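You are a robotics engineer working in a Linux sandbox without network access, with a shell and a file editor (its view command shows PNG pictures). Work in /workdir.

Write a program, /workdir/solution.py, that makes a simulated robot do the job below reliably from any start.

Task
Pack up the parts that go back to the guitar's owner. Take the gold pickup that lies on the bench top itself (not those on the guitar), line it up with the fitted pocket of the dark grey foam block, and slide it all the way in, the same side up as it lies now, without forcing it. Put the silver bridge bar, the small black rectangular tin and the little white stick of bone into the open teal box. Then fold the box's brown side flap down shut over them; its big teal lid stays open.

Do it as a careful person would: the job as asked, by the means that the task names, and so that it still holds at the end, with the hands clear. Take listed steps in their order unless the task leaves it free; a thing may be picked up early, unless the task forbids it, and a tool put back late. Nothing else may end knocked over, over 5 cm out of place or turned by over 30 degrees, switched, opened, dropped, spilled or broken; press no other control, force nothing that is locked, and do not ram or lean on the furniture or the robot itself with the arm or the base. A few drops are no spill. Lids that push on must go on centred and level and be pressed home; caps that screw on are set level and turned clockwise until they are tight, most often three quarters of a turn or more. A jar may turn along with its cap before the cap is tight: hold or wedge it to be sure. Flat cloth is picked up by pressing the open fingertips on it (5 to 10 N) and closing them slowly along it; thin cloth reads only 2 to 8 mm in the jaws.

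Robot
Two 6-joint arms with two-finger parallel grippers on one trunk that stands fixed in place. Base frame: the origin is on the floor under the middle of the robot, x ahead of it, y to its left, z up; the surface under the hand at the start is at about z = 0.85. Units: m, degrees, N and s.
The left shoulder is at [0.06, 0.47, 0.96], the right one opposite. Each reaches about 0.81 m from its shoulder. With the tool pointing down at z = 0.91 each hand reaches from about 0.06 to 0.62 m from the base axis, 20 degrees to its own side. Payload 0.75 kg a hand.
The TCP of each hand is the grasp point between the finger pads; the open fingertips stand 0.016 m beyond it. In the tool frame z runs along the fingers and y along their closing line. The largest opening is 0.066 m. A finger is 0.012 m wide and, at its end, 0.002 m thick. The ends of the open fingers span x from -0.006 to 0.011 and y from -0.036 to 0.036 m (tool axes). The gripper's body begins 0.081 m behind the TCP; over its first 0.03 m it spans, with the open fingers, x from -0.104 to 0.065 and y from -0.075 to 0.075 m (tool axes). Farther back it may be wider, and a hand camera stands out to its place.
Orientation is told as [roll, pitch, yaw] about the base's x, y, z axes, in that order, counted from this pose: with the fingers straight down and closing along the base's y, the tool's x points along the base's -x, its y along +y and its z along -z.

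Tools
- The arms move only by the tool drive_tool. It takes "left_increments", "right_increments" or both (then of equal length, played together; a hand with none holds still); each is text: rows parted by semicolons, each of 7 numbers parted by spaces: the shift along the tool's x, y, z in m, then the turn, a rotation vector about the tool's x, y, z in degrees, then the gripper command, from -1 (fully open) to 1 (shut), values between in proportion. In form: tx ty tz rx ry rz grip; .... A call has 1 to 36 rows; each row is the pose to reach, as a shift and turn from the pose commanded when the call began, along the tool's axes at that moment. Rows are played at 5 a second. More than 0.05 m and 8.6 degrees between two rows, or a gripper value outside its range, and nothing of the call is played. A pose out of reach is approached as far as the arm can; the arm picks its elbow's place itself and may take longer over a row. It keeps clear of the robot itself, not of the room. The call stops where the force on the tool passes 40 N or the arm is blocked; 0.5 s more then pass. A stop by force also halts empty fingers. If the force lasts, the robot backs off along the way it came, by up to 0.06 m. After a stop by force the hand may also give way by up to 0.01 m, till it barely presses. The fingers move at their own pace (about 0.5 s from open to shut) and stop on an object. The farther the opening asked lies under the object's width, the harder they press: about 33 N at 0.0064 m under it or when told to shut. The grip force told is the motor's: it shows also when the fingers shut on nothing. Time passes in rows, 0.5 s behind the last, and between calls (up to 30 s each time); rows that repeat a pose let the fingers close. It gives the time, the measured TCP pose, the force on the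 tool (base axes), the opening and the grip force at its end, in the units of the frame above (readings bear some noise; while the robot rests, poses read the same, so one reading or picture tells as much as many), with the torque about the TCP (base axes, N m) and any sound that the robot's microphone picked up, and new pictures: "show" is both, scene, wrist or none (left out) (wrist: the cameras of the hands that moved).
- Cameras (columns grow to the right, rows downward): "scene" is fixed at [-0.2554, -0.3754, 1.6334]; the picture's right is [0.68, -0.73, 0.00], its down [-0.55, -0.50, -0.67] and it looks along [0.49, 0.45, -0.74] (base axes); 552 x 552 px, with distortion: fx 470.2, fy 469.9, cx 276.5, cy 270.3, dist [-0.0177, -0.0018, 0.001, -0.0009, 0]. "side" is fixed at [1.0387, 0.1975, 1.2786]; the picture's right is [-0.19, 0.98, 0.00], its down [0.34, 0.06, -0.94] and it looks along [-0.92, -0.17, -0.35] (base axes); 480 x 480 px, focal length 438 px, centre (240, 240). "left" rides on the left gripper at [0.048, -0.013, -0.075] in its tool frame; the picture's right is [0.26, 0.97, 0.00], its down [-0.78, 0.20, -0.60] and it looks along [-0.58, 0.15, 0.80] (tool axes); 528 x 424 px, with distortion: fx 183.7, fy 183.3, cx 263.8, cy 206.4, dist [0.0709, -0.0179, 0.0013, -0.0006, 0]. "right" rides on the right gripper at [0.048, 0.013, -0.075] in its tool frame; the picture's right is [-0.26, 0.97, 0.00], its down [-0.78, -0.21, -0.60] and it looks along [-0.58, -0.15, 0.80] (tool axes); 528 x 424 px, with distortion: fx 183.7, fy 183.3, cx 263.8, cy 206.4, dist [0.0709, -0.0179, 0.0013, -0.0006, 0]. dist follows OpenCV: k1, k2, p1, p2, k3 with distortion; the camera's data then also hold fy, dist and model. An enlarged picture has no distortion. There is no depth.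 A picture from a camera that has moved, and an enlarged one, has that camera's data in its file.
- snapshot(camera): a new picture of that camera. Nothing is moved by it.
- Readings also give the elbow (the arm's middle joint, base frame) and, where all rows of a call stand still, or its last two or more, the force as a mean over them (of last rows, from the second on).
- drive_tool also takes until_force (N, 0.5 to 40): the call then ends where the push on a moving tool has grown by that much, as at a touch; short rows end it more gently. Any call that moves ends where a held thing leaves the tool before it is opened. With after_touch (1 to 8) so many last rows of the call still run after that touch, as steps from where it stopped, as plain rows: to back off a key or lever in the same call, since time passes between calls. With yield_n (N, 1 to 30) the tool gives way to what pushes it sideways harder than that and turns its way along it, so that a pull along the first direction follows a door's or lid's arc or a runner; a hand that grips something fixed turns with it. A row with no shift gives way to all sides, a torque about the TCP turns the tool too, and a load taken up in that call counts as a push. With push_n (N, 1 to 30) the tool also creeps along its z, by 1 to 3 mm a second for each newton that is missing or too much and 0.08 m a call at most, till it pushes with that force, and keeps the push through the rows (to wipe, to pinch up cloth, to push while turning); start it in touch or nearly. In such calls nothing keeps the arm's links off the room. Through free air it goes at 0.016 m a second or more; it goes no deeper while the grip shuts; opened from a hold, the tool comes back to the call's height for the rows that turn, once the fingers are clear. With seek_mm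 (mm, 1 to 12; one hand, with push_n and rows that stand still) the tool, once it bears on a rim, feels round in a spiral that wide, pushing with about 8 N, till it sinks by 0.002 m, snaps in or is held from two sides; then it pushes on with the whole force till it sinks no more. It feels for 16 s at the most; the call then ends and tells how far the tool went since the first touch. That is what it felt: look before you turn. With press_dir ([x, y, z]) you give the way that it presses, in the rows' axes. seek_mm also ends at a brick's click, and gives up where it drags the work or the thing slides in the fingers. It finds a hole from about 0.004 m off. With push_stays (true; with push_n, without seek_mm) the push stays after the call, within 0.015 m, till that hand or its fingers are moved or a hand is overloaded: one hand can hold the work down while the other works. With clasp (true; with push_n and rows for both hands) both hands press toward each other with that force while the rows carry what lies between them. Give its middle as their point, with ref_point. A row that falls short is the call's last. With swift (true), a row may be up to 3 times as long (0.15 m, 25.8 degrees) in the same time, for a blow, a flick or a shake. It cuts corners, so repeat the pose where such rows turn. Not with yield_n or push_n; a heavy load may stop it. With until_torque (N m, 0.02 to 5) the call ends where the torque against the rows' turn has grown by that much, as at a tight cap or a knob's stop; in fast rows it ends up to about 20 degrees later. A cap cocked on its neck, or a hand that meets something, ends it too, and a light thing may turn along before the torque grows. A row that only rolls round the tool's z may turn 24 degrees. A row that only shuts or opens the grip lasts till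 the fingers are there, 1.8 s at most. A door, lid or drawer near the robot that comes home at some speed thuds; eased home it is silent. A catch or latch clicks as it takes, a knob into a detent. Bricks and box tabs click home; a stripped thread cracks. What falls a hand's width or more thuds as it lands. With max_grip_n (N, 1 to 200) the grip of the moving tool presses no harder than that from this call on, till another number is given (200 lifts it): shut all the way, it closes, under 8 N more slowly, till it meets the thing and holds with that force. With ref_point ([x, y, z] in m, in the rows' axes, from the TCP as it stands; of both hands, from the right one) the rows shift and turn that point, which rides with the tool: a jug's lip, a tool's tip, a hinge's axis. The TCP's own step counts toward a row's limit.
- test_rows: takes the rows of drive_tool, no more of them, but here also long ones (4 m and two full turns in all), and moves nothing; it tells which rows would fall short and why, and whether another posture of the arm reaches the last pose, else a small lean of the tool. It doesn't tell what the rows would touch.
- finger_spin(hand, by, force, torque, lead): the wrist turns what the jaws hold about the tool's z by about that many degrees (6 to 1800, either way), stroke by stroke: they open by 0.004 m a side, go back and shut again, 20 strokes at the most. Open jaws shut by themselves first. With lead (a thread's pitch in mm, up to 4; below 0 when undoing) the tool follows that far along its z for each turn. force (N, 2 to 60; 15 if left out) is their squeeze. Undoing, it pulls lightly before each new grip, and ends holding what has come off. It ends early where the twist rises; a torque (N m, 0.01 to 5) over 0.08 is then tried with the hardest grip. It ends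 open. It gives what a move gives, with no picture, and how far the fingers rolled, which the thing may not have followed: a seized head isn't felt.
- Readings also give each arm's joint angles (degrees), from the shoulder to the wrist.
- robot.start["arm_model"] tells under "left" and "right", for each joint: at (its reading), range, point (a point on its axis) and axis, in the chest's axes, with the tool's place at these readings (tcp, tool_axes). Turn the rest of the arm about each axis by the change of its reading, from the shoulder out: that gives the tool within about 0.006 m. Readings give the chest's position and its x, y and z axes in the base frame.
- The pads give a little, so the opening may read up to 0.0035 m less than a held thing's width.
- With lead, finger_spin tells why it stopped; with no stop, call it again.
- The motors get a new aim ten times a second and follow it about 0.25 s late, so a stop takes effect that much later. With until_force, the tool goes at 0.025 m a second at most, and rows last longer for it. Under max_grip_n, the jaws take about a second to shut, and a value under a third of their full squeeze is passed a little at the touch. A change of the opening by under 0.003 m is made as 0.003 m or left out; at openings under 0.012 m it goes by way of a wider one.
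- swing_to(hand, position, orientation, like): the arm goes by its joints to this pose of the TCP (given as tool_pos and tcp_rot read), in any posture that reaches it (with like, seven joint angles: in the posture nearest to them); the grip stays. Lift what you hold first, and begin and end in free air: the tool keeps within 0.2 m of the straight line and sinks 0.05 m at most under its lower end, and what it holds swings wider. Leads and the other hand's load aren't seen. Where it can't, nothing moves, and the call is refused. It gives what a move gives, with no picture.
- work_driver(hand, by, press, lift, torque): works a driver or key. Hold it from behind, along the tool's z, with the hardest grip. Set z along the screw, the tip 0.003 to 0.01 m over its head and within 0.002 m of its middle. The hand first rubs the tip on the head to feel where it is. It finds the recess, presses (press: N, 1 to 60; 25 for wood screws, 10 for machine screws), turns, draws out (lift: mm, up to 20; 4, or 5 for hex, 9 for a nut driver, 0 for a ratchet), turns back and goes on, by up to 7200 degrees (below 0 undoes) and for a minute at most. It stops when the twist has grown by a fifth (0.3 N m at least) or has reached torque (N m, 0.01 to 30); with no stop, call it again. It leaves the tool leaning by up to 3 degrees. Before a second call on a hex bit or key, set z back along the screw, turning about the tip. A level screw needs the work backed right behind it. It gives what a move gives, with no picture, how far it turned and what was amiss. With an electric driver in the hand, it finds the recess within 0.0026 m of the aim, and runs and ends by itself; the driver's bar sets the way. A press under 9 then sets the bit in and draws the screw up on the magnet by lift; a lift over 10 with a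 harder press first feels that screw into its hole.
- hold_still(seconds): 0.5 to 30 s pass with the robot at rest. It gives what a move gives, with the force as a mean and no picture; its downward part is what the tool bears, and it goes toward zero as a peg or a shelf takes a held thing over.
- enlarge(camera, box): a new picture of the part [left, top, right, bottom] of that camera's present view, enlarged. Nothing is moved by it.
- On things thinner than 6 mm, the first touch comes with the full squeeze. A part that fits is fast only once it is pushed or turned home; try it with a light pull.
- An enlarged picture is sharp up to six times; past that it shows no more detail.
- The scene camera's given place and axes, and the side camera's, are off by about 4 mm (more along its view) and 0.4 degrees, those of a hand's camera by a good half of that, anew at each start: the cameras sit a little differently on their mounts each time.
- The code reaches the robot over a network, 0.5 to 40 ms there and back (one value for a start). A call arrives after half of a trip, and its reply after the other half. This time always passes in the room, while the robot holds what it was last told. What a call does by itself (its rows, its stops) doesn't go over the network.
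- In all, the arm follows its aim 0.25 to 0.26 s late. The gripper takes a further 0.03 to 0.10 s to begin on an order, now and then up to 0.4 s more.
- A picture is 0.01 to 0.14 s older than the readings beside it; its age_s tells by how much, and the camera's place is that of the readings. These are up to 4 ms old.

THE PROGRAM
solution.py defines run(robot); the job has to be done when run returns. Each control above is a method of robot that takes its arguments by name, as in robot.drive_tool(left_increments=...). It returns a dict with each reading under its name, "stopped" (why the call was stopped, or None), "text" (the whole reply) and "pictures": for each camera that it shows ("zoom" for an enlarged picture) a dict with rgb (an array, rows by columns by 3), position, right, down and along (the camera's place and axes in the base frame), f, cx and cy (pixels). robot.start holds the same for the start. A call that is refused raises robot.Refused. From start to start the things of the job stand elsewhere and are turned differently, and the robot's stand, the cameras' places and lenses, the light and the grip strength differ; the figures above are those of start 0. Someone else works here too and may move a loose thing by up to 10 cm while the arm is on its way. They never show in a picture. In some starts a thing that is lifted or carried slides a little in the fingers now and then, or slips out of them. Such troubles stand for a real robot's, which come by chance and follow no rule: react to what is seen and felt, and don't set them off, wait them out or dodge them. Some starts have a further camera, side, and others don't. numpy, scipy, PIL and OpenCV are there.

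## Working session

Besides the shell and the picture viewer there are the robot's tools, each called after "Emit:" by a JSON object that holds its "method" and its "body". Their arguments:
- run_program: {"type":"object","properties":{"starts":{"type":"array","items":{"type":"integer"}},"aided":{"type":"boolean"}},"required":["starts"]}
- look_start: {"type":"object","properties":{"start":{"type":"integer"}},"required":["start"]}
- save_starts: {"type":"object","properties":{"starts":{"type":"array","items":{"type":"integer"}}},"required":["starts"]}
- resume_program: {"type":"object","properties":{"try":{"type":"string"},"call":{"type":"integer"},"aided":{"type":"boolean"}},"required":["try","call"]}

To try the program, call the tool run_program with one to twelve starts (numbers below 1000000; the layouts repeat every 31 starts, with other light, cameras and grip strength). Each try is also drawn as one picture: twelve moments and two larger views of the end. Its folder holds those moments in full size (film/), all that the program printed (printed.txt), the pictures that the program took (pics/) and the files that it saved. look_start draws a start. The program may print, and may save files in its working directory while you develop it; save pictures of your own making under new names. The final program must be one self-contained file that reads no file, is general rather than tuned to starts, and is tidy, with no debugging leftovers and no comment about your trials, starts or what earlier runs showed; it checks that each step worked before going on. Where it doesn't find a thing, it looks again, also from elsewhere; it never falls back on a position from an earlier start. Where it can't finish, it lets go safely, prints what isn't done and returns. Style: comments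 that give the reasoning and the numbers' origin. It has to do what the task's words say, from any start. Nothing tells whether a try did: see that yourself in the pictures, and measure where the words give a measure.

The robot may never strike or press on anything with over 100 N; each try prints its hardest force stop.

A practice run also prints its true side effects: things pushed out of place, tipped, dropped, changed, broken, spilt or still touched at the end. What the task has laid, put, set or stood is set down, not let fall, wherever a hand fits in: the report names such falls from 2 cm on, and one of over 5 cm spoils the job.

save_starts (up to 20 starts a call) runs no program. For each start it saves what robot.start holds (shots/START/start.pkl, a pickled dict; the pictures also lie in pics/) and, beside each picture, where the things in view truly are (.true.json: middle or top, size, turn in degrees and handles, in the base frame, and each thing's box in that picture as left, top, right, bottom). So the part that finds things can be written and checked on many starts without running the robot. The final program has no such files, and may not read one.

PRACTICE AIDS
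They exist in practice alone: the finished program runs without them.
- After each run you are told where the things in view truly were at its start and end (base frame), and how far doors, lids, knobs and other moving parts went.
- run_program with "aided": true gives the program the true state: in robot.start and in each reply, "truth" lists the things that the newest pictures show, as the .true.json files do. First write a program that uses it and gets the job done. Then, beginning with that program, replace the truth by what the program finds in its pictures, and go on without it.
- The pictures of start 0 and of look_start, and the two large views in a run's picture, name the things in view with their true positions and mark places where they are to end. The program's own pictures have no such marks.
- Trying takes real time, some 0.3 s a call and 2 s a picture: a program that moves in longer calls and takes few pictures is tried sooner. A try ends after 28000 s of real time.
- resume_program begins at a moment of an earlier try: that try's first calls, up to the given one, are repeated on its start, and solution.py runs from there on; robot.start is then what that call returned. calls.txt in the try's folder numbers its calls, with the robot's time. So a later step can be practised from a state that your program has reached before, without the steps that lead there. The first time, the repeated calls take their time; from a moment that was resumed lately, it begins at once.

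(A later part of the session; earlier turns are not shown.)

Emit:
{"method": "run_program", "body": {"starts": [103,116,120,121,122,123], "aided": true}}

```text
start 103: the program ran to its end; ended at 279 s after 214 calls; force stops 0; side effects: new pickup neck is still touched; picture: runs/031_start103/film.png
truly, at the start (base frame, m): new neck pickup middle [0.374, 0.277, 0.865], turned 127.0 degrees; foam tray pocket top [0.319, 0.113, 0.854], turned -80.0 degrees; nickel guitar bridge middle [0.293, -0.261, 0.857], turned -87.0 degrees; pickup box top [0.371, -0.062, 0.853], turned 109.0 degrees; pick tin middle [0.366, -0.301, 0.854], turned 26.0 degrees; bone nut blank middle [0.465, -0.331, 0.854], turned 100.0 degrees; box flap middle [0.398, -0.14, 0.932], turned to 126.0 degrees (shut 0.0, open 170.0); box lid middle [0.274, -0.095, 0.974], turned to 118.2 degrees (shut 0.0, open 175.0); foam tray middle [0.322, 0.115, 0.862], turned -80.0 degrees; pick tin lid middle [0.366, -0.302, 0.86], turned to -0.0 degrees (shut 0.0, open 120.0); pickup box middle [0.371, -0.062, 0.878], turned 109.0 degrees; guitar pick middle [0.496, -0.25, 0.851], turned -80.0 degrees; guitar pick middle [0.496, -0.321, 0.851], turned 40.0 degrees; gold control knob middle [0.502, -0.065, 0.857], turned -90.0 degrees; gold control knob middle [0.498, 0.172, 0.857], turned -90.0 degrees; alcohol pad dish middle [0.615, -0.29, 0.858], turned -90.0 degrees
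truly, at the end (base frame, m): new neck pickup middle [0.321, 0.12, 0.916], turned 101.0 degrees; foam tray pocket top [0.32, 0.121, 0.854], turned -79.0 degrees; nickel guitar bridge middle [0.293, -0.261, 0.857], turned -87.0 degrees; pickup box top [0.371, -0.062, 0.853], turned 109.0 degrees; pick tin middle [0.366, -0.301, 0.854], turned 26.0 degrees; bone nut blank middle [0.465, -0.331, 0.854], turned 100.0 degrees; box flap middle [0.398, -0.14, 0.932], turned to 126.0 degrees (shut 0.0, open 170.0); foam tray middle [0.323, 0.123, 0.862], turned -79.0 degrees; pickup box middle [0.371, -0.062, 0.878], turned 109.0 degrees; gold control knob middle [0.498, 0.172, 0.857], turned -90.0 degrees; box lid middle [0.274, -0.095, 0.974], turned to 118.2 degrees (shut 0.0, open 175.0); gold control knob middle [0.52, 0.21, 0.857], turned -90.0 degrees; gold control knob middle [0.502, -0.065, 0.857], turned -90.0 degrees; gold control knob middle [0.535, 0.28, 0.857], turned -90.0 degrees; tone link middle [0.647, 0.148, 0.905]; pick tin lid middle [0.366, -0.302, 0.86], turned to -0.0 degrees (shut 0.0, open 120.0)
truly, parts that move: box flap turns from 0 (shut) to 170 (open) degrees: 126 at the start, 126 to 126 on the way, 126 at the end; box lid turns from 0 (shut) to 175 (open) degrees: 118.2 at the start, 118.2 to 118.2 on the way, 118.2 at the end; pick tin lid turns from 0 (shut) to 120 (open) degrees: -0 at the start, -0 to -0 on the way, -0 at the end; neck tone pot shaft turns from 0 (shut) to 300 (open) degrees: 95 at the start, 95 to 95 on the way, 95 at the end

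start 116: the program ran to its end; ended at 366 s after 262 calls; force stops 3, the hardest at 40 N; side effects: foam tray was pushed out of place; foam tray is still touched; new pickup neck is still touched; picture: runs/031_start116/film.png
truly, at the start (base frame, m): new neck pickup middle [0.249, 0.351, 0.865], turned -108.0 degrees; foam tray pocket top [0.334, 0.158, 0.854], turned 29.0 degrees; nickel guitar bridge middle [0.336, -0.153, 0.857], turned -97.0 degrees; pickup box top [0.351, -0.003, 0.853], turned 93.0 degrees; pick tin middle [0.433, -0.291, 0.854], turned 119.0 degrees; bone nut blank middle [0.38, -0.391, 0.854], turned -78.0 degrees; box flap middle [0.356, -0.085, 0.932], turned to 126.0 degrees (shut 0.0, open 170.0); box lid middle [0.249, -0.008, 0.974], turned to 118.2 degrees (shut 0.0, open 175.0); foam tray middle [0.331, 0.161, 0.862], turned 29.0 degrees; pickup box middle [0.351, -0.003, 0.878], turned 93.0 degrees; pick tin lid middle [0.433, -0.291, 0.86], turned to -0.0 degrees (shut 0.0, open 120.0); gold control knob middle [0.498, 0.172, 0.857], turned -90.0 degrees; guitar pick middle [0.496, -0.25, 0.851], turned -80.0 degrees; gold control knob middle [0.52, 0.21, 0.857], turned -90.0 degrees; guitar pick middle [0.496, -0.321, 0.851], turned 40.0 degrees; gold control knob middle [0.502, -0.065, 0.857], turned -90.0 degrees
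truly, at the end (base frame, m): new neck pickup middle [0.249, 0.351, 0.925], turned -107.0 degrees; foam tray pocket top [0.246, 0.351, 0.899], turned 73.0 degrees; nickel guitar bridge middle [0.336, -0.153, 0.857], turned -97.0 degrees; pickup box top [0.351, -0.003, 0.853], turned 93.0 degrees; pick tin middle [0.433, -0.291, 0.854], turned 119.0 degrees; bone nut blank middle [0.38, -0.391, 0.854], turned -78.0 degrees; box flap middle [0.356, -0.085, 0.932], turned to 126.0 degrees (shut 0.0, open 170.0); foam tray middle [0.243, 0.351, 0.907], turned 73.0 degrees; felt oil dauber middle [0.51, 0.43, 0.877], turned -55.0 degrees; gold control knob middle [0.535, 0.28, 0.857], turned -90.0 degrees; gold control knob middle [0.52, 0.21, 0.857], turned -90.0 degrees; gold control knob middle [0.498, 0.172, 0.857], turned -90.0 degrees; felt polishing block middle [0.525, 0.515, 0.864], turned -114.0 degrees; box lid middle [0.249, -0.008, 0.974], turned to 118.2 degrees (shut 0.0, open 175.0); pick tin lid middle [0.433, -0.291, 0.86], turned to -0.0 degrees (shut 0.0, open 120.0); soldering block middle [0.52, -0.485, 0.859], turned -90.0 degrees
truly, parts that move: box flap turns from 0 (shut) to 170 (open) degrees: 126 at the start, 126 to 126 on the way, 126 at the end; box lid turns from 0 (shut) to 175 (open) degrees: 118.2 at the start, 118.2 to 118.2 on the way, 118.2 at the end; pick tin lid turns from 0 (shut) to 120 (open) degrees: -0 at the start, -0 to -0 on the way, -0 at the end; neck tone pot shaft turns from 0 (shut) to 300 (open) degrees: 95 at the start, 95 to 95 on the way, 95 at the end

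start 120: the program ran to its end; ended at 369 s after 245 calls; force stops 0; side effects: new pickup neck is still touched; picture: runs/031_start120/film.png
truly, at the start (base frame, m): new neck pickup middle [0.25, 0.276, 0.865], turned -172.0 degrees; foam tray pocket top [0.346, 0.132, 0.854], turned -16.0 degrees; nickel guitar bridge middle [0.268, -0.243, 0.857], turned -26.0 degrees; pickup box top [0.311, -0.065, 0.853], turned -147.0 degrees; pick tin middle [0.436, -0.332, 0.854], turned 83.0 degrees; bone nut blank middle [0.392, -0.388, 0.854], turned 83.0 degrees; box flap middle [0.381, -0.02, 0.932], turned to 126.0 degrees (shut 0.0, open 170.0); box lid middle [0.367, -0.151, 0.974], turned to 118.2 degrees (shut 0.0, open 175.0); pickup box middle [0.311, -0.065, 0.878], turned -147.0 degrees; foam tray middle [0.346, 0.136, 0.862], turned -16.0 degrees; pick tin lid middle [0.437, -0.332, 0.86], turned to -0.0 degrees (shut 0.0, open 120.0); gold control knob middle [0.502, -0.065, 0.857], turned -90.0 degrees; gold control knob middle [0.498, 0.172, 0.857], turned -90.0 degrees; guitar pick middle [0.496, -0.25, 0.851], turned -80.0 degrees; guitar pick middle [0.496, -0.321, 0.851], turned 40.0 degrees; gold control knob middle [0.52, 0.21, 0.857], turned -90.0 degrees
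truly, at the end (base frame, m): new neck pickup middle [0.338, 0.146, 0.916], turned 166.0 degrees; foam tray pocket top [0.337, 0.147, 0.854], turned -14.0 degrees; nickel guitar bridge middle [0.268, -0.243, 0.857], turned -26.0 degrees; pickup box top [0.311, -0.065, 0.853], turned -147.0 degrees; pick tin middle [0.436, -0.332, 0.854], turned 83.0 degrees; bone nut blank middle [0.392, -0.388, 0.854], turned 83.0 degrees; box flap middle [0.381, -0.02, 0.932], turned to 126.0 degrees (shut 0.0, open 170.0); foam tray middle [0.337, 0.151, 0.862], turned -14.0 degrees; gold control knob middle [0.498, 0.172, 0.857], turned -90.0 degrees; gold control knob middle [0.52, 0.21, 0.857], turned -90.0 degrees; pickup box middle [0.311, -0.065, 0.878], turned -147.0 degrees; gold control knob middle [0.535, 0.28, 0.857], turned -90.0 degrees; gold control knob middle [0.502, -0.065, 0.857], turned -90.0 degrees; box lid middle [0.367, -0.151, 0.974], turned to 118.2 degrees (shut 0.0, open 175.0); tone link middle [0.647, 0.147, 0.905]; neck tone pot shaft middle [0.652, 0.182, 0.932], turned to 95.0 degrees (shut 0.0, open 300.0)
truly, parts that move: box flap turns from 0 (shut) to 170 (open) degrees: 126 at the start, 126 to 126 on the way, 126 at the end; box lid turns from 0 (shut) to 175 (open) degrees: 118.2 at the start, 118.2 to 118.2 on the way, 118.2 at the end; pick tin lid turns from 0 (shut) to 120 (open) degrees: -0 at the start, -0 to -0 on the way, -0 at the end; neck tone pot shaft turns from 0 (shut) to 300 (open) degrees: 95 at the start, 95 to 95 on the way, 95 at the end

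start 121: the program ran to its end; ended at 299 s after 212 calls; force stops 0; side effects: foam tray was pushed out of place; new pickup neck is still touched; picture: runs/031_start121/film.png
truly, at the start (base frame, m): new neck pickup middle [0.47, 0.426, 0.865], turned 94.0 degrees; foam tray pocket top [0.395, 0.166, 0.854], turned -137.0 degrees; nickel guitar bridge middle [0.283, -0.067, 0.857], turned -59.0 degrees; pickup box top [0.422, -0.052, 0.853], turned -96.0 degrees; pick tin middle [0.468, -0.164, 0.854], turned 49.0 degrees; bone nut blank middle [0.502, -0.263, 0.854], turned 97.0 degrees; box flap middle [0.429, 0.031, 0.932], turned to 126.0 degrees (shut 0.0, open 170.0); foam tray middle [0.398, 0.164, 0.862], turned -137.0 degrees; pickup box middle [0.422, -0.052, 0.878], turned -96.0 degrees; box lid middle [0.524, -0.061, 0.974], turned to 118.2 degrees (shut 0.0, open 175.0); pick tin lid middle [0.468, -0.164, 0.86], turned to -0.0 degrees (shut 0.0, open 120.0); gold control knob middle [0.548, 0.222, 0.857], turned -90.0 degrees; gold control knob middle [0.57, 0.26, 0.857], turned -90.0 degrees; gold control knob middle [0.552, -0.015, 0.857], turned -90.0 degrees; guitar pick middle [0.546, -0.2, 0.851], turned -80.0 degrees; gold control knob middle [0.585, 0.33, 0.857], turned -90.0 degrees
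truly, at the end (base frame, m): new neck pickup middle [0.468, 0.425, 0.917], turned 94.0 degrees; foam tray pocket top [0.468, 0.425, 0.854], turned -86.0 degrees; nickel guitar bridge middle [0.283, -0.067, 0.857], turned -59.0 degrees; pickup box top [0.422, -0.052, 0.853], turned -96.0 degrees; pick tin middle [0.468, -0.164, 0.854], turned 49.0 degrees; bone nut blank middle [0.502, -0.263, 0.854], turned 97.0 degrees; box flap middle [0.429, 0.031, 0.932], turned to 126.0 degrees (shut 0.0, open 170.0); foam tray middle [0.472, 0.427, 0.862], turned -86.0 degrees; felt oil dauber middle [0.56, 0.48, 0.877], turned -55.0 degrees; gold control knob middle [0.585, 0.33, 0.857], turned -90.0 degrees; felt polishing block middle [0.575, 0.565, 0.864], turned -114.0 degrees; gold control knob middle [0.57, 0.26, 0.857], turned -90.0 degrees; gold control knob middle [0.548, 0.222, 0.857], turned -90.0 degrees; oil pad tin middle [0.58, 0.66, 0.856], turned -90.0 degrees; gauss meter middle [0.725, 0.565, 0.863], turned -78.0 degrees; neck tone pot shaft middle [0.702, 0.232, 0.932], turned to 95.0 degrees (shut 0.0, open 300.0)
truly, parts that move: box flap turns from 0 (shut) to 170 (open) degrees: 126 at the start, 126 to 126 on the way, 126 at the end; box lid turns from 0 (shut) to 175 (open) degrees: 118.2 at the start, 118.2 to 118.2 on the way, 118.2 at the end; pick tin lid turns from 0 (shut) to 120 (open) degrees: -0 at the start, -0 to -0 on the way, -0 at the end; neck tone pot shaft turns from 0 (shut) to 300 (open) degrees: 95 at the start, 95 to 95 on the way, 95 at the end

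start 122: the program ran to its end; ended at 402 s after 233 calls; force stops 18, the hardest at 45 N; side effects: foam tray was pushed out of place; new pickup neck is still touched; picture: runs/031_start122/film.png
truly, at the start (base frame, m): new neck pickup middle [0.244, 0.343, 0.865], turned -127.0 degrees; foam tray pocket top [0.313, 0.165, 0.854], turned 91.0 degrees; nickel guitar bridge middle [0.236, -0.184, 0.857], turned -67.0 degrees; pickup box top [0.351, -0.029, 0.853], turned -107.0 degrees; pick tin middle [0.393, -0.155, 0.854], turned 178.0 degrees; bone nut blank middle [0.278, -0.378, 0.854], turned -109.0 degrees; box flap middle [0.374, 0.05, 0.932], turned to 126.0 degrees (shut 0.0, open 170.0); foam tray middle [0.309, 0.164, 0.862], turned 91.0 degrees; box lid middle [0.449, -0.058, 0.974], turned to 118.2 degrees (shut 0.0, open 175.0); pickup box middle [0.351, -0.029, 0.878], turned -107.0 degrees; pick tin lid middle [0.393, -0.154, 0.86], turned to -0.0 degrees (shut 0.0, open 120.0); gold control knob middle [0.498, 0.172, 0.857], turned -90.0 degrees; gold control knob middle [0.52, 0.21, 0.857], turned -90.0 degrees; gold control knob middle [0.502, -0.065, 0.857], turned -90.0 degrees; guitar pick middle [0.496, -0.25, 0.851], turned -80.0 degrees; gold control knob middle [0.535, 0.28, 0.857], turned -90.0 degrees
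truly, at the end (base frame, m): new neck pickup middle [0.247, 0.344, 0.933], turned -127.0 degrees; foam tray pocket top [0.251, 0.332, 0.854], turned 54.0 degrees; nickel guitar bridge middle [0.236, -0.184, 0.857], turned -67.0 degrees; pickup box top [0.351, -0.029, 0.853], turned -107.0 degrees; pick tin middle [0.393, -0.155, 0.854], turned 178.0 degrees; bone nut blank middle [0.278, -0.378, 0.854], turned -109.0 degrees; box flap middle [0.374, 0.05, 0.932], turned to 126.0 degrees (shut 0.0, open 170.0); foam tray middle [0.248, 0.333, 0.862], turned 54.0 degrees; felt oil dauber middle [0.51, 0.43, 0.877], turned -55.0 degrees; gold control knob middle [0.535, 0.28, 0.857], turned -90.0 degrees; gold control knob middle [0.52, 0.21, 0.857], turned -90.0 degrees; gold control knob middle [0.498, 0.172, 0.857], turned -90.0 degrees; felt polishing block middle [0.525, 0.515, 0.864], turned -114.0 degrees; soldering block middle [0.52, -0.485, 0.859], turned -90.0 degrees; pickup box middle [0.351, -0.029, 0.878], turned -107.0 degrees; guitar pick middle [0.496, -0.321, 0.851], turned 40.0 degrees
truly, parts that move: box flap turns from 0 (shut) to 170 (open) degrees: 126 at the start, 126 to 126 on the way, 126 at the end; box lid turns from 0 (shut) to 175 (open) degrees: 118.2 at the start, 118.2 to 118.2 on the way, 118.2 at the end; pick tin lid turns from 0 (shut) to 120 (open) degrees: -0 at the start, -0 to -0 on the way, -0 at the end; neck tone pot shaft turns from 0 (shut) to 300 (open) degrees: 95 at the start, 95 to 95 on the way, 95 at the end

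start 123: the program ran to its end; ended at 269 s after 204 calls; force stops 0; side effects: new pickup neck is still touched; picture: runs/031_start123/film.png
truly, at the start (base frame, m): new neck pickup middle [0.379, 0.415, 0.865], turned 109.0 degrees; foam tray pocket top [0.313, 0.1, 0.854], turned -65.0 degrees; nickel guitar bridge middle [0.308, -0.309, 0.857], turned -22.0 degrees; pickup box top [0.341, -0.102, 0.853], turned 91.0 degrees; pick tin middle [0.403, -0.326, 0.854], turned 146.0 degrees; bone nut blank middle [0.359, -0.247, 0.854], turned 8.0 degrees; box flap middle [0.342, -0.185, 0.932], turned to 126.0 degrees (shut 0.0, open 170.0); oil pad tin middle [0.53, 0.61, 0.856], turned -90.0 degrees; gold guitar bridge middle [0.505, 0.745, 0.857], turned -76.0 degrees; felt polishing block middle [0.525, 0.515, 0.864], turned -114.0 degrees; pick tin lid middle [0.403, -0.326, 0.86], turned to -0.0 degrees (shut 0.0, open 120.0); box lid middle [0.239, -0.103, 0.974], turned to 118.2 degrees (shut 0.0, open 175.0); felt oil dauber middle [0.51, 0.43, 0.877], turned -55.0 degrees; guitar pick middle [0.496, -0.321, 0.851], turned 40.0 degrees; mixing cup middle [0.51, 0.84, 0.867], turned -90.0 degrees; guitar pick middle [0.496, -0.25, 0.851], turned -80.0 degrees
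truly, at the end (base frame, m): new neck pickup middle [0.309, 0.102, 0.913], turned 117.0 degrees; foam tray pocket top [0.309, 0.102, 0.854], turned -63.0 degrees; nickel guitar bridge middle [0.308, -0.309, 0.857], turned -22.0 degrees; pickup box top [0.341, -0.102, 0.853], turned 91.0 degrees; pick tin middle [0.403, -0.326, 0.854], turned 146.0 degrees; bone nut blank middle [0.359, -0.247, 0.854], turned 8.0 degrees; box flap middle [0.342, -0.185, 0.932], turned to 126.0 degrees (shut 0.0, open 170.0); foam tray middle [0.312, 0.105, 0.862], turned -63.0 degrees; pickup box middle [0.341, -0.102, 0.878], turned 91.0 degrees; gold control knob middle [0.498, 0.172, 0.857], turned -90.0 degrees; box lid middle [0.239, -0.103, 0.974], turned to 118.2 degrees (shut 0.0, open 175.0); gold control knob middle [0.52, 0.21, 0.857], turned -90.0 degrees; gold control knob middle [0.502, -0.065, 0.857], turned -90.0 degrees; gold control knob middle [0.535, 0.28, 0.857], turned -90.0 degrees; pick tin lid middle [0.403, -0.326, 0.86], turned to -0.0 degrees (shut 0.0, open 120.0); tone link middle [0.647, 0.147, 0.905]
truly, parts that move: box flap turns from 0 (shut) to 170 (open) degrees: 126 at the start, 126 to 126 on the way, 126 at the end; pick tin lid turns from 0 (shut) to 120 (open) degrees: -0 at the start, -0 to -0 on the way, -0 at the end; box lid turns from 0 (shut) to 175 (open) degrees: 118.2 at the start, 118.2 to 118.2 on the way, 118.2 at the end; meter key slides from 0 (shut) to 2 (open) mm: -0 at the start, -0 to -0 on the way, -0 at the end; scale key slides from 0 (shut) to 2 (open) mm: -0 at the start, -0 to -0 on the way, -0 at the end
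```

```bash
cd /workdir && grep -H RESULT runs/031_*/printed.txt | sed 's/runs.031_start//;s/.printed.txt//' | cut -c1-120; for s in 116 121 122; do echo "### $s"; grep -n -m1 -B12 -A3 "Trouble" runs/031_start$s/printed.txt | cut -c1-175; done
```

```text
103:RESULT (1, 1) rel [ 6.1  7.1 15.7] h 15.9 None ([0.866, 0.897], 1) 0.854
103:RESULT (-1, -1) rel [-6.1 -5.8 17.1] h 17.6 None ([0.867, 0.898], 1) 0.854
103:RESULT (1, -1) rel [ 7.1 -6.  15.3] h 15.6 None ([0.866, 0.896], 1) 0.854
103:RESULT (-1, 1) rel [-6.9  6.1 15.8] h 16.5 None ([0.865, 0.897], 2) 0.854
103:RESULT (1, 1) rel [ 6.3  6.9 16.8] h 17.0 None ([0.867, 0.898], 1) 0.854
103:RESULT (-1, -1) rel [-6.6 -5.5 16.4] h 16.9 None ([0.866, 0.898], 2) 0.854
103:RESULT (1, -1) rel [ 7.1 -4.5 16.4] h 16.6 None ([0.866, 0.896], 1) 0.854
103:RESULT (-1, 1) rel [-5.7  7.2 16.2] h 16.7 None ([0.866, 0.897], 1) 0.854
116:RESULT (1, 1) rel [ 0.5  0.5 16.9] h 17.2 0.92 ([0.867, 0.899], 2) 0.854
116:RESULT (-1, -1) rel [-8.  -6.3 17.1] h 18.4 None ([0.865, 0.9], 3) 0.854
116:RESULT (1, -1) rel [ 1.4 -0.9 16.6] h 16.8 0.76 ([0.866, 0.898], 2) 0.854
116:RESULT (-1, 1) rel [-6.5  5.9 16.5] h 16.6 None ([0.867, 0.898], 1) 0.854
116:RESULT (1, 1) rel [-0.3 -0.1 17.3] h 17.5 0.87 ([0.867, 0.898], 1) 0.854
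116:RESULT (-1, -1) rel [-6.9 -6.7 16.1] h 16.4 None ([0.867, 0.897], 0) 0.854
116:RESULT (1, -1) rel [ 0.5 -1.3 16.8] h 17.3 0.85 ([0.866, 0.896], 0) 0.854
120:RESULT (1, 1) rel [ 7.3  6.8 16.7] h 17.3 None ([0.866, 0.897], 1) 0.854
120:RESULT (-1, -1) rel [-6.9 -5.6 14.8] h 15.7 None ([0.866, 0.897], 1) 0.854
120:RESULT (-1, 1) rel [-5.8  5.1 17.9] h 18.3 None ([0.866, 0.898], 2) 0.854
120:RESULT (1, 1) rel [ 6.9  5.7 17.2] h 17.9 None ([0.867, 0.897], 1) 0.854
120:RESULT (-1, -1) rel [-7.4 -6.9 15.1] h 16.5 None ([0.867, 0.897], 1) 0.854
120:RESULT (-1, 1) rel [ 0.3 -1.  18.1] h 18.6 1.0 ([0.867, 0.898], 2) 0.854
121:RESULT (1, 1) rel [-1.3 -0.3 14.2] h 16.7 0.82 ([0.866, 0.897], 1) 0.854
121:RESULT (-1, -1) rel [-6.4 -7.  14.7] h 15.7 None ([0.866, 0.897], 1) 0.854
121:RESULT (1, -1) rel [-0.4 -0.7 15.3] h 16.8 0.85 ([0.866, 0.897], 1) 0.854
121:RESULT (-1, 1) rel [-2.3 -0.1 16.5] h 17.6 0.85 ([0.868, 0.898], 1) 0.854
121:RESULT (1, 1) rel [ 6.   6.2 15.2] h 17.8 None ([0.866, 0.896], 1) 0.854
121:RESULT (-1, -1) rel [-5.8 -7.1 16.9] h 17.1 None ([0.867, 0.898], 1) 0.854
121:RESULT (1, -1) rel [ 6.4 -7.2 15.6] h 16.2 None ([0.865, 0.896], 1) 0.854
121:RESULT (-1, 1) rel [-6.   5.8 16.3] h 16.6 None ([0.866, 0.897], 1) 0.854
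122:RESULT (1, 1) rel [ 6.4  5.6 16.5] h 17.0 None ([0.867, 0.898], 1) 0.854
122:RESULT (-1, -1) rel [-5.7 -6.2 15.9] h 17.1 None ([0.866, 0.897], 1) 0.854
123:RESULT (1, 1) rel [ 1.7  1.4 15.5] h 15.7 1.0 ([0.864, 0.895], 1) 0.854
123:RESULT (-1, -1) rel [-6.  -6.6 17.2] h 17.6 None ([0.868, 0.898], 0) 0.854
123:RESULT (1, -1) rel [ 7.8 -5.4 16.8] h 17.1 None ([0.868, 0.898], 1) 0.854
123:RESULT (-1, 1) rel [-6.3  7.  14.3] h 14.4 None ([0.865, 0.896], 1) 0.854
123:RESULT (1, 1) rel [ 1.6  1.3 14.8] h 15.0 1.0 ([0.865, 0.896], 1) 0.854
123:RESULT (-1, -1) rel [-6.  -6.3 14.2] h 14.9 None ([0.865, 0.896], 1) 0.854
123:RESULT (1, -1) rel [ 7.2 -5.1 15. ] h 15.4 None ([0.866, 0.896], 1) 0.854
123:RESULT (-1, 1) rel [-5.3  6.3 15. ] h 15.2 None ([0.866, 0.897], 1) 0.854
### 116
82-== cycle [] t 135.4 cpu 26
83-  [44] load 0.69 hold [-0.4  0.2 -7.6] [ -0.6   0.2 179.8] in foam [ 0.2  1.  48.3] [ -0.9  -0.7 180. ] ([0.897, 0.93], 2) 0.886
84-   truth moved foam block [ 8. -5.] yaw 0 None None
85-  [45] t138 l spot foam block 0.64 d[-1.4  4.4  0.4] err [-16.6   3.8   0.5] yaw -1.2
86-  [46] load 0.71 hold [ 0.4  0.7 -8.8] [ -1.2   2.  179.7] in foam [ 2.8 -8.2 55.9] [  13.5    9.1 -178.2] ([0.898, 0.945], 16) 0.895
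87-   truth moved pickup [-2.  5.] yaw -2 [0.883, 0.928] 16
88-   truth moved foam block [-3.  4.] yaw -2 None None
89-  [47] t144 l spot foam block NONE
90-  touch miss [1.2 0.2 0.1] F [1.7, -1.0, 8.0]
91-   truth moved pickup [-90. 190.] yaw -137 [0.85, 0.879] 0
92-   truth moved foam block [-3.  6.] yaw -7 None None
93-  [48] t158 l spot foam block 0.76 d[1.6 2.9 1.1] err [-9.  -3.3  1.6] yaw 0.3
94:Trouble: the foam block had to be looked for.
95-  [49] t162 l spot pickup 0.92 d[-0.2  1.7  1.4] err [-7.6 -2.2  0.9] yaw 0.3
96-  [50] t167 l spot pickup 0.92 d[ 0.7 -0.7 -0.2] err [-6.9 -3.   0.7] yaw 0.3
97-  [51] t169 l spot pickup 0.93 d[-0.2 -0.5 -0.3] err [-7.1 -3.5  0.4] yaw 0.4
### 121
106-   truth moved foam block [-1. -9.] yaw 0 None None
107-  [57] load 0.76 hold [ 0.6 -0.4 -9.1] [   1.3   -2.3 -179.5] in foam [ 6.   6.2 15.2] [ 1.3 -3.6  0.8] ([0.866, 0.896], 1) 0.854
108-  [58] t160 l spot foam block NONE
109-RESULT (1, 1) rel [ 6.   6.2 15.2] h 17.8 None ([0.866, 0.896], 1) 0.854
110-  [59] t164 l spot foam block NONE
111-== cycle [] t 163.8 cpu 33
112-  [60] load 0.72 hold [ 0.3 -0.3 -8.5] [   0.7    0.6 -179.9] in foam [ 5.9  5.1 50.3] [ 0.7 -0.5  0.6] ([0.901, 0.932], 1) 0.854
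113-   truth moved pickup [-1.  9.] yaw -1 [0.897, 0.946] 15
114-  [61] t166 l spot foam block NONE
115-  touch miss [0.1 0.3 0.2] F [0.7, 0.2, 5.8]
116-   truth moved pickup [ 80. 263.] yaw 230 [0.85, 0.879] 0
117-  [62] t181 l spot foam block 0.85 d[-1.9 -7.4  1.2] err [3.5 3.1 2.3] yaw -0.9
118:Trouble: the foam block had to be looked for.
119-  [63] t187 l spot pickup 0.96 d[-0.5 -0.5  0. ] err [ 2.2  1.5 -0. ] yaw -0.3
120-  [64] t192 l spot pickup 0.94 d[0.5 0.8 0.6] err [2.7 2.3 0.6] yaw -0.4
121-  [65] t194 l spot pickup 0.92 d[-0.4  0.  -0.3] err [2.3 2.4 0.3] yaw -0.5
### 122
46-   truth moved foam block [-6.  5.] yaw 0 None None
47-  [25] load 0.85 hold [-1.3  0.2 -7.3] [  -0.9    0.7 -179.9] in foam [ 6.4  5.6 16.5] [  -0.8   -0.5 -179.6] ([0.867, 0.898], 1) 0.854
48-  [26] t92 l spot foam block NONE
49-RESULT (1, 1) rel [ 6.4  5.6 16.5] h 17.0 None ([0.867, 0.898], 1) 0.854
50-  [27] t95 l spot foam block NONE
51-== cycle [] t 95.1 cpu 24
52-  [28] load 0.75 hold [-1.4 -0.1 -7.4] [ -0.4   1.3 179.9] in foam [ 6.7  4.4 46.4] [  -0.9    0.6 -179.8] ([0.897, 0.928], 1) 0.854
53-   truth moved pickup [ 4. -6.] yaw 0 [0.899, 0.945] 15
54-  [29] t97 l spot foam block NONE
55-  touch miss [ 0.6  0.9 -0. ] F [0.5, -0.2, 7.0]
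56-   truth moved pickup [-69. 178.] yaw -219 [0.85, 0.879] 0
57-  [30] t116 l spot foam block 0.91 d[-6.3  5.9  0.4] err [-6.3  2.   1.2] yaw 0.7
58:Trouble: the foam block had to be looked for.
59-  [31] t120 l spot pickup 0.91 d[-0.5  0.1  0.2] err [-6.5  2.1  0.5] yaw 0.7
60-  [32] t125 l spot pickup 0.93 d[ 0.7  0.3 -0.8] err [-5.8  2.4 -0.3] yaw 0.9
61-  [33] t127 l spot pickup 0.88 d[-0.3 -0.3 -0.3] err [-6.2  2.1 -0.6] yaw 1.0
```

```bash
cd /workdir && for s in 121 122; do echo "### $s"; grep -n -E "truth moved foam block \[ *-?[0-9]{2,}|\) 0.8[6-9][0-9]*$|\) 0.9[0-9]*$|STOPPED" runs/031_start$s/printed.txt | head -8 | cut -c1-175; done; grep -n -m1 -B14 STOPPED runs/031_start122/printed.txt | cut -c1-175
```

```text
### 121
140:  [74] load 0.75 hold [ 0.8  0.1 -6.7] [  -0.3    0.9 -179.9] in foam [-5.5 -7.  50.4] [   0.8    0.2 -180. ] ([0.901, 0.932], 1) 0.888
146:   truth moved foam block [ 71. 271.] yaw 49 None None
### 122
79:  [42] load 0.70 hold [ 0.8  0.2 -7.7] [ 0.8 -0.9  0.1] in foam [-4.8 -4.8 47.6] [ 0.4 -2.  -0.1] ([0.898, 0.929], 1) 0.886
81:   truth moved foam block [-11.   0.] yaw 0 None None
83:   STOPPED stopped in row 6 (left hand): the force on the tool passed its limit at 40 N (the readings are from after the stop); the commanded pose is now the measured one
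87:   truth moved foam block [-57. 179.] yaw -38 None None
88:  [44] load 0.66 hold [ 1.9  0.1 -7.4] [ 1.2 -3.1 -0.2] in foam [175.   58.2  57.4] [  0.1  -3.9 -38.8] ([0.907, 0.938], 1) 0.897
90:   truth moved foam block [  56. -176.] yaw 39 None None
92:   STOPPED stopped in row 6 (left hand): the force on the tool passed its limit at 42 N (the readings are from after the stop); the commanded pose is now the measured one
96:   truth moved foam block [-56. 175.] yaw -40 None None
69-  [38] load 0.82 hold [ 0.6  0.1 -7.6] [0.7 0.4 0.3] in foam [ 1.4  3.2 40.4] [14.  -4.   0.4] ([0.884, 0.927], 14) 0.854
70-  contact move miss [ 0.5 -0.7  1. ] F [12.2, -13.7, -2.8]
71-  touch miss [ 0.2 -0.4 -0.2] F [11.8, -12.6, 0.2]
72-   truth moved pickup [ 6. -6.] yaw 0 [0.866, 0.897] 1
73-   truth moved foam block [ 5. -6.] yaw 0 None None
74-  [39] load 0.70 hold [ 0.9  0.2 -8. ] [ 0.8 -1.4  0. ] in foam [-5.7 -6.2 15.9] [ 0.1 -1.9 -0.2] ([0.866, 0.897], 1) 0.854
75-  [40] t150 l spot foam block NONE
76-RESULT (-1, -1) rel [-5.7 -6.2 15.9] h 17.1 None ([0.866, 0.897], 1) 0.854
77-  [41] t153 l spot foam block NONE
78-== cycle [] t 153.3 cpu 28
79-  [42] load 0.70 hold [ 0.8  0.2 -7.7] [ 0.8 -0.9  0.1] in foam [-4.8 -4.8 47.6] [ 0.4 -2.  -0.1] ([0.898, 0.929], 1) 0.886
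80-   truth moved pickup [-4.  4.] yaw 0 [0.897, 0.945] 15
81-   truth moved foam block [-11.   0.] yaw 0 None None
82-  [43] t155 l spot foam block NONE
83:   STOPPED stopped in row 6 (left hand): the force on the tool passed its limit at 40 N (the readings are from after the stop); the commanded pose is now the measured one
```

```bash
cd /workdir && sed -n 76,82p runs/031_start116/printed.txt | cut -c1-120; sed -n 134,139p runs/031_start121/printed.txt | cut -c1-120; awk '$2>129 && $2<136' runs/031_start116/calls.txt; echo; awk '$2>148 && $2<154' runs/031_start122/calls.txt
```

```text
   truth moved pickup [ 7. -2.] yaw 1 [0.866, 0.898] 2
   truth moved foam block [ 6. -2.] yaw 1 None None
  [41] load 0.70 hold [-0.3  0.2 -7.7] [ -0.5   0.2 179.8] in foam [ 5.6 -6.4 16.6] [  -0.2   -0.3 -179.6] ([0.866, 0.89
  [42] t132 l spot foam block 0.76 d[ 6.4 -2.5  0. ] err [-9.3 -4.6  0.2] yaw 0.2
RESULT (1, -1) rel [ 1.4 -0.9 16.6] h 16.8 0.76 ([0.866, 0.898], 2) 0.854
  [43] t135 l spot foam block NONE
== cycle [] t 135.4 cpu 26
   truth moved foam block [0. 9.] yaw 0 None None
  [71] load 0.75 hold [ 0.8  0.2 -6.8] [  -0.5    1.  -179.8] in foam [-5.8 -7.1 16.9] [   0.3    0.1 -179.9] ([0.867, 0
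  [72] t216 l spot foam block NONE
RESULT (-1, -1) rel [-5.8 -7.1 16.9] h 17.1 None ([0.867, 0.898], 1) 0.854
  [73] t220 l spot foam block NONE
== cycle [] t 219.8 cpu 37
87 131.2 s drive_tool
88 132.5 s drive_tool
89 132.5 s enlarge
90 132.6 s enlarge
91 135.4 s drive_tool
92 135.4 s enlarge
93 135.8 s enlarge

88 148.7 s drive_tool
89 150.0 s drive_tool
90 150.0 s enlarge
91 150.1 s enlarge
92 153.3 s drive_tool
93 153.3 s enlarge
94 153.4 s enlarge
```

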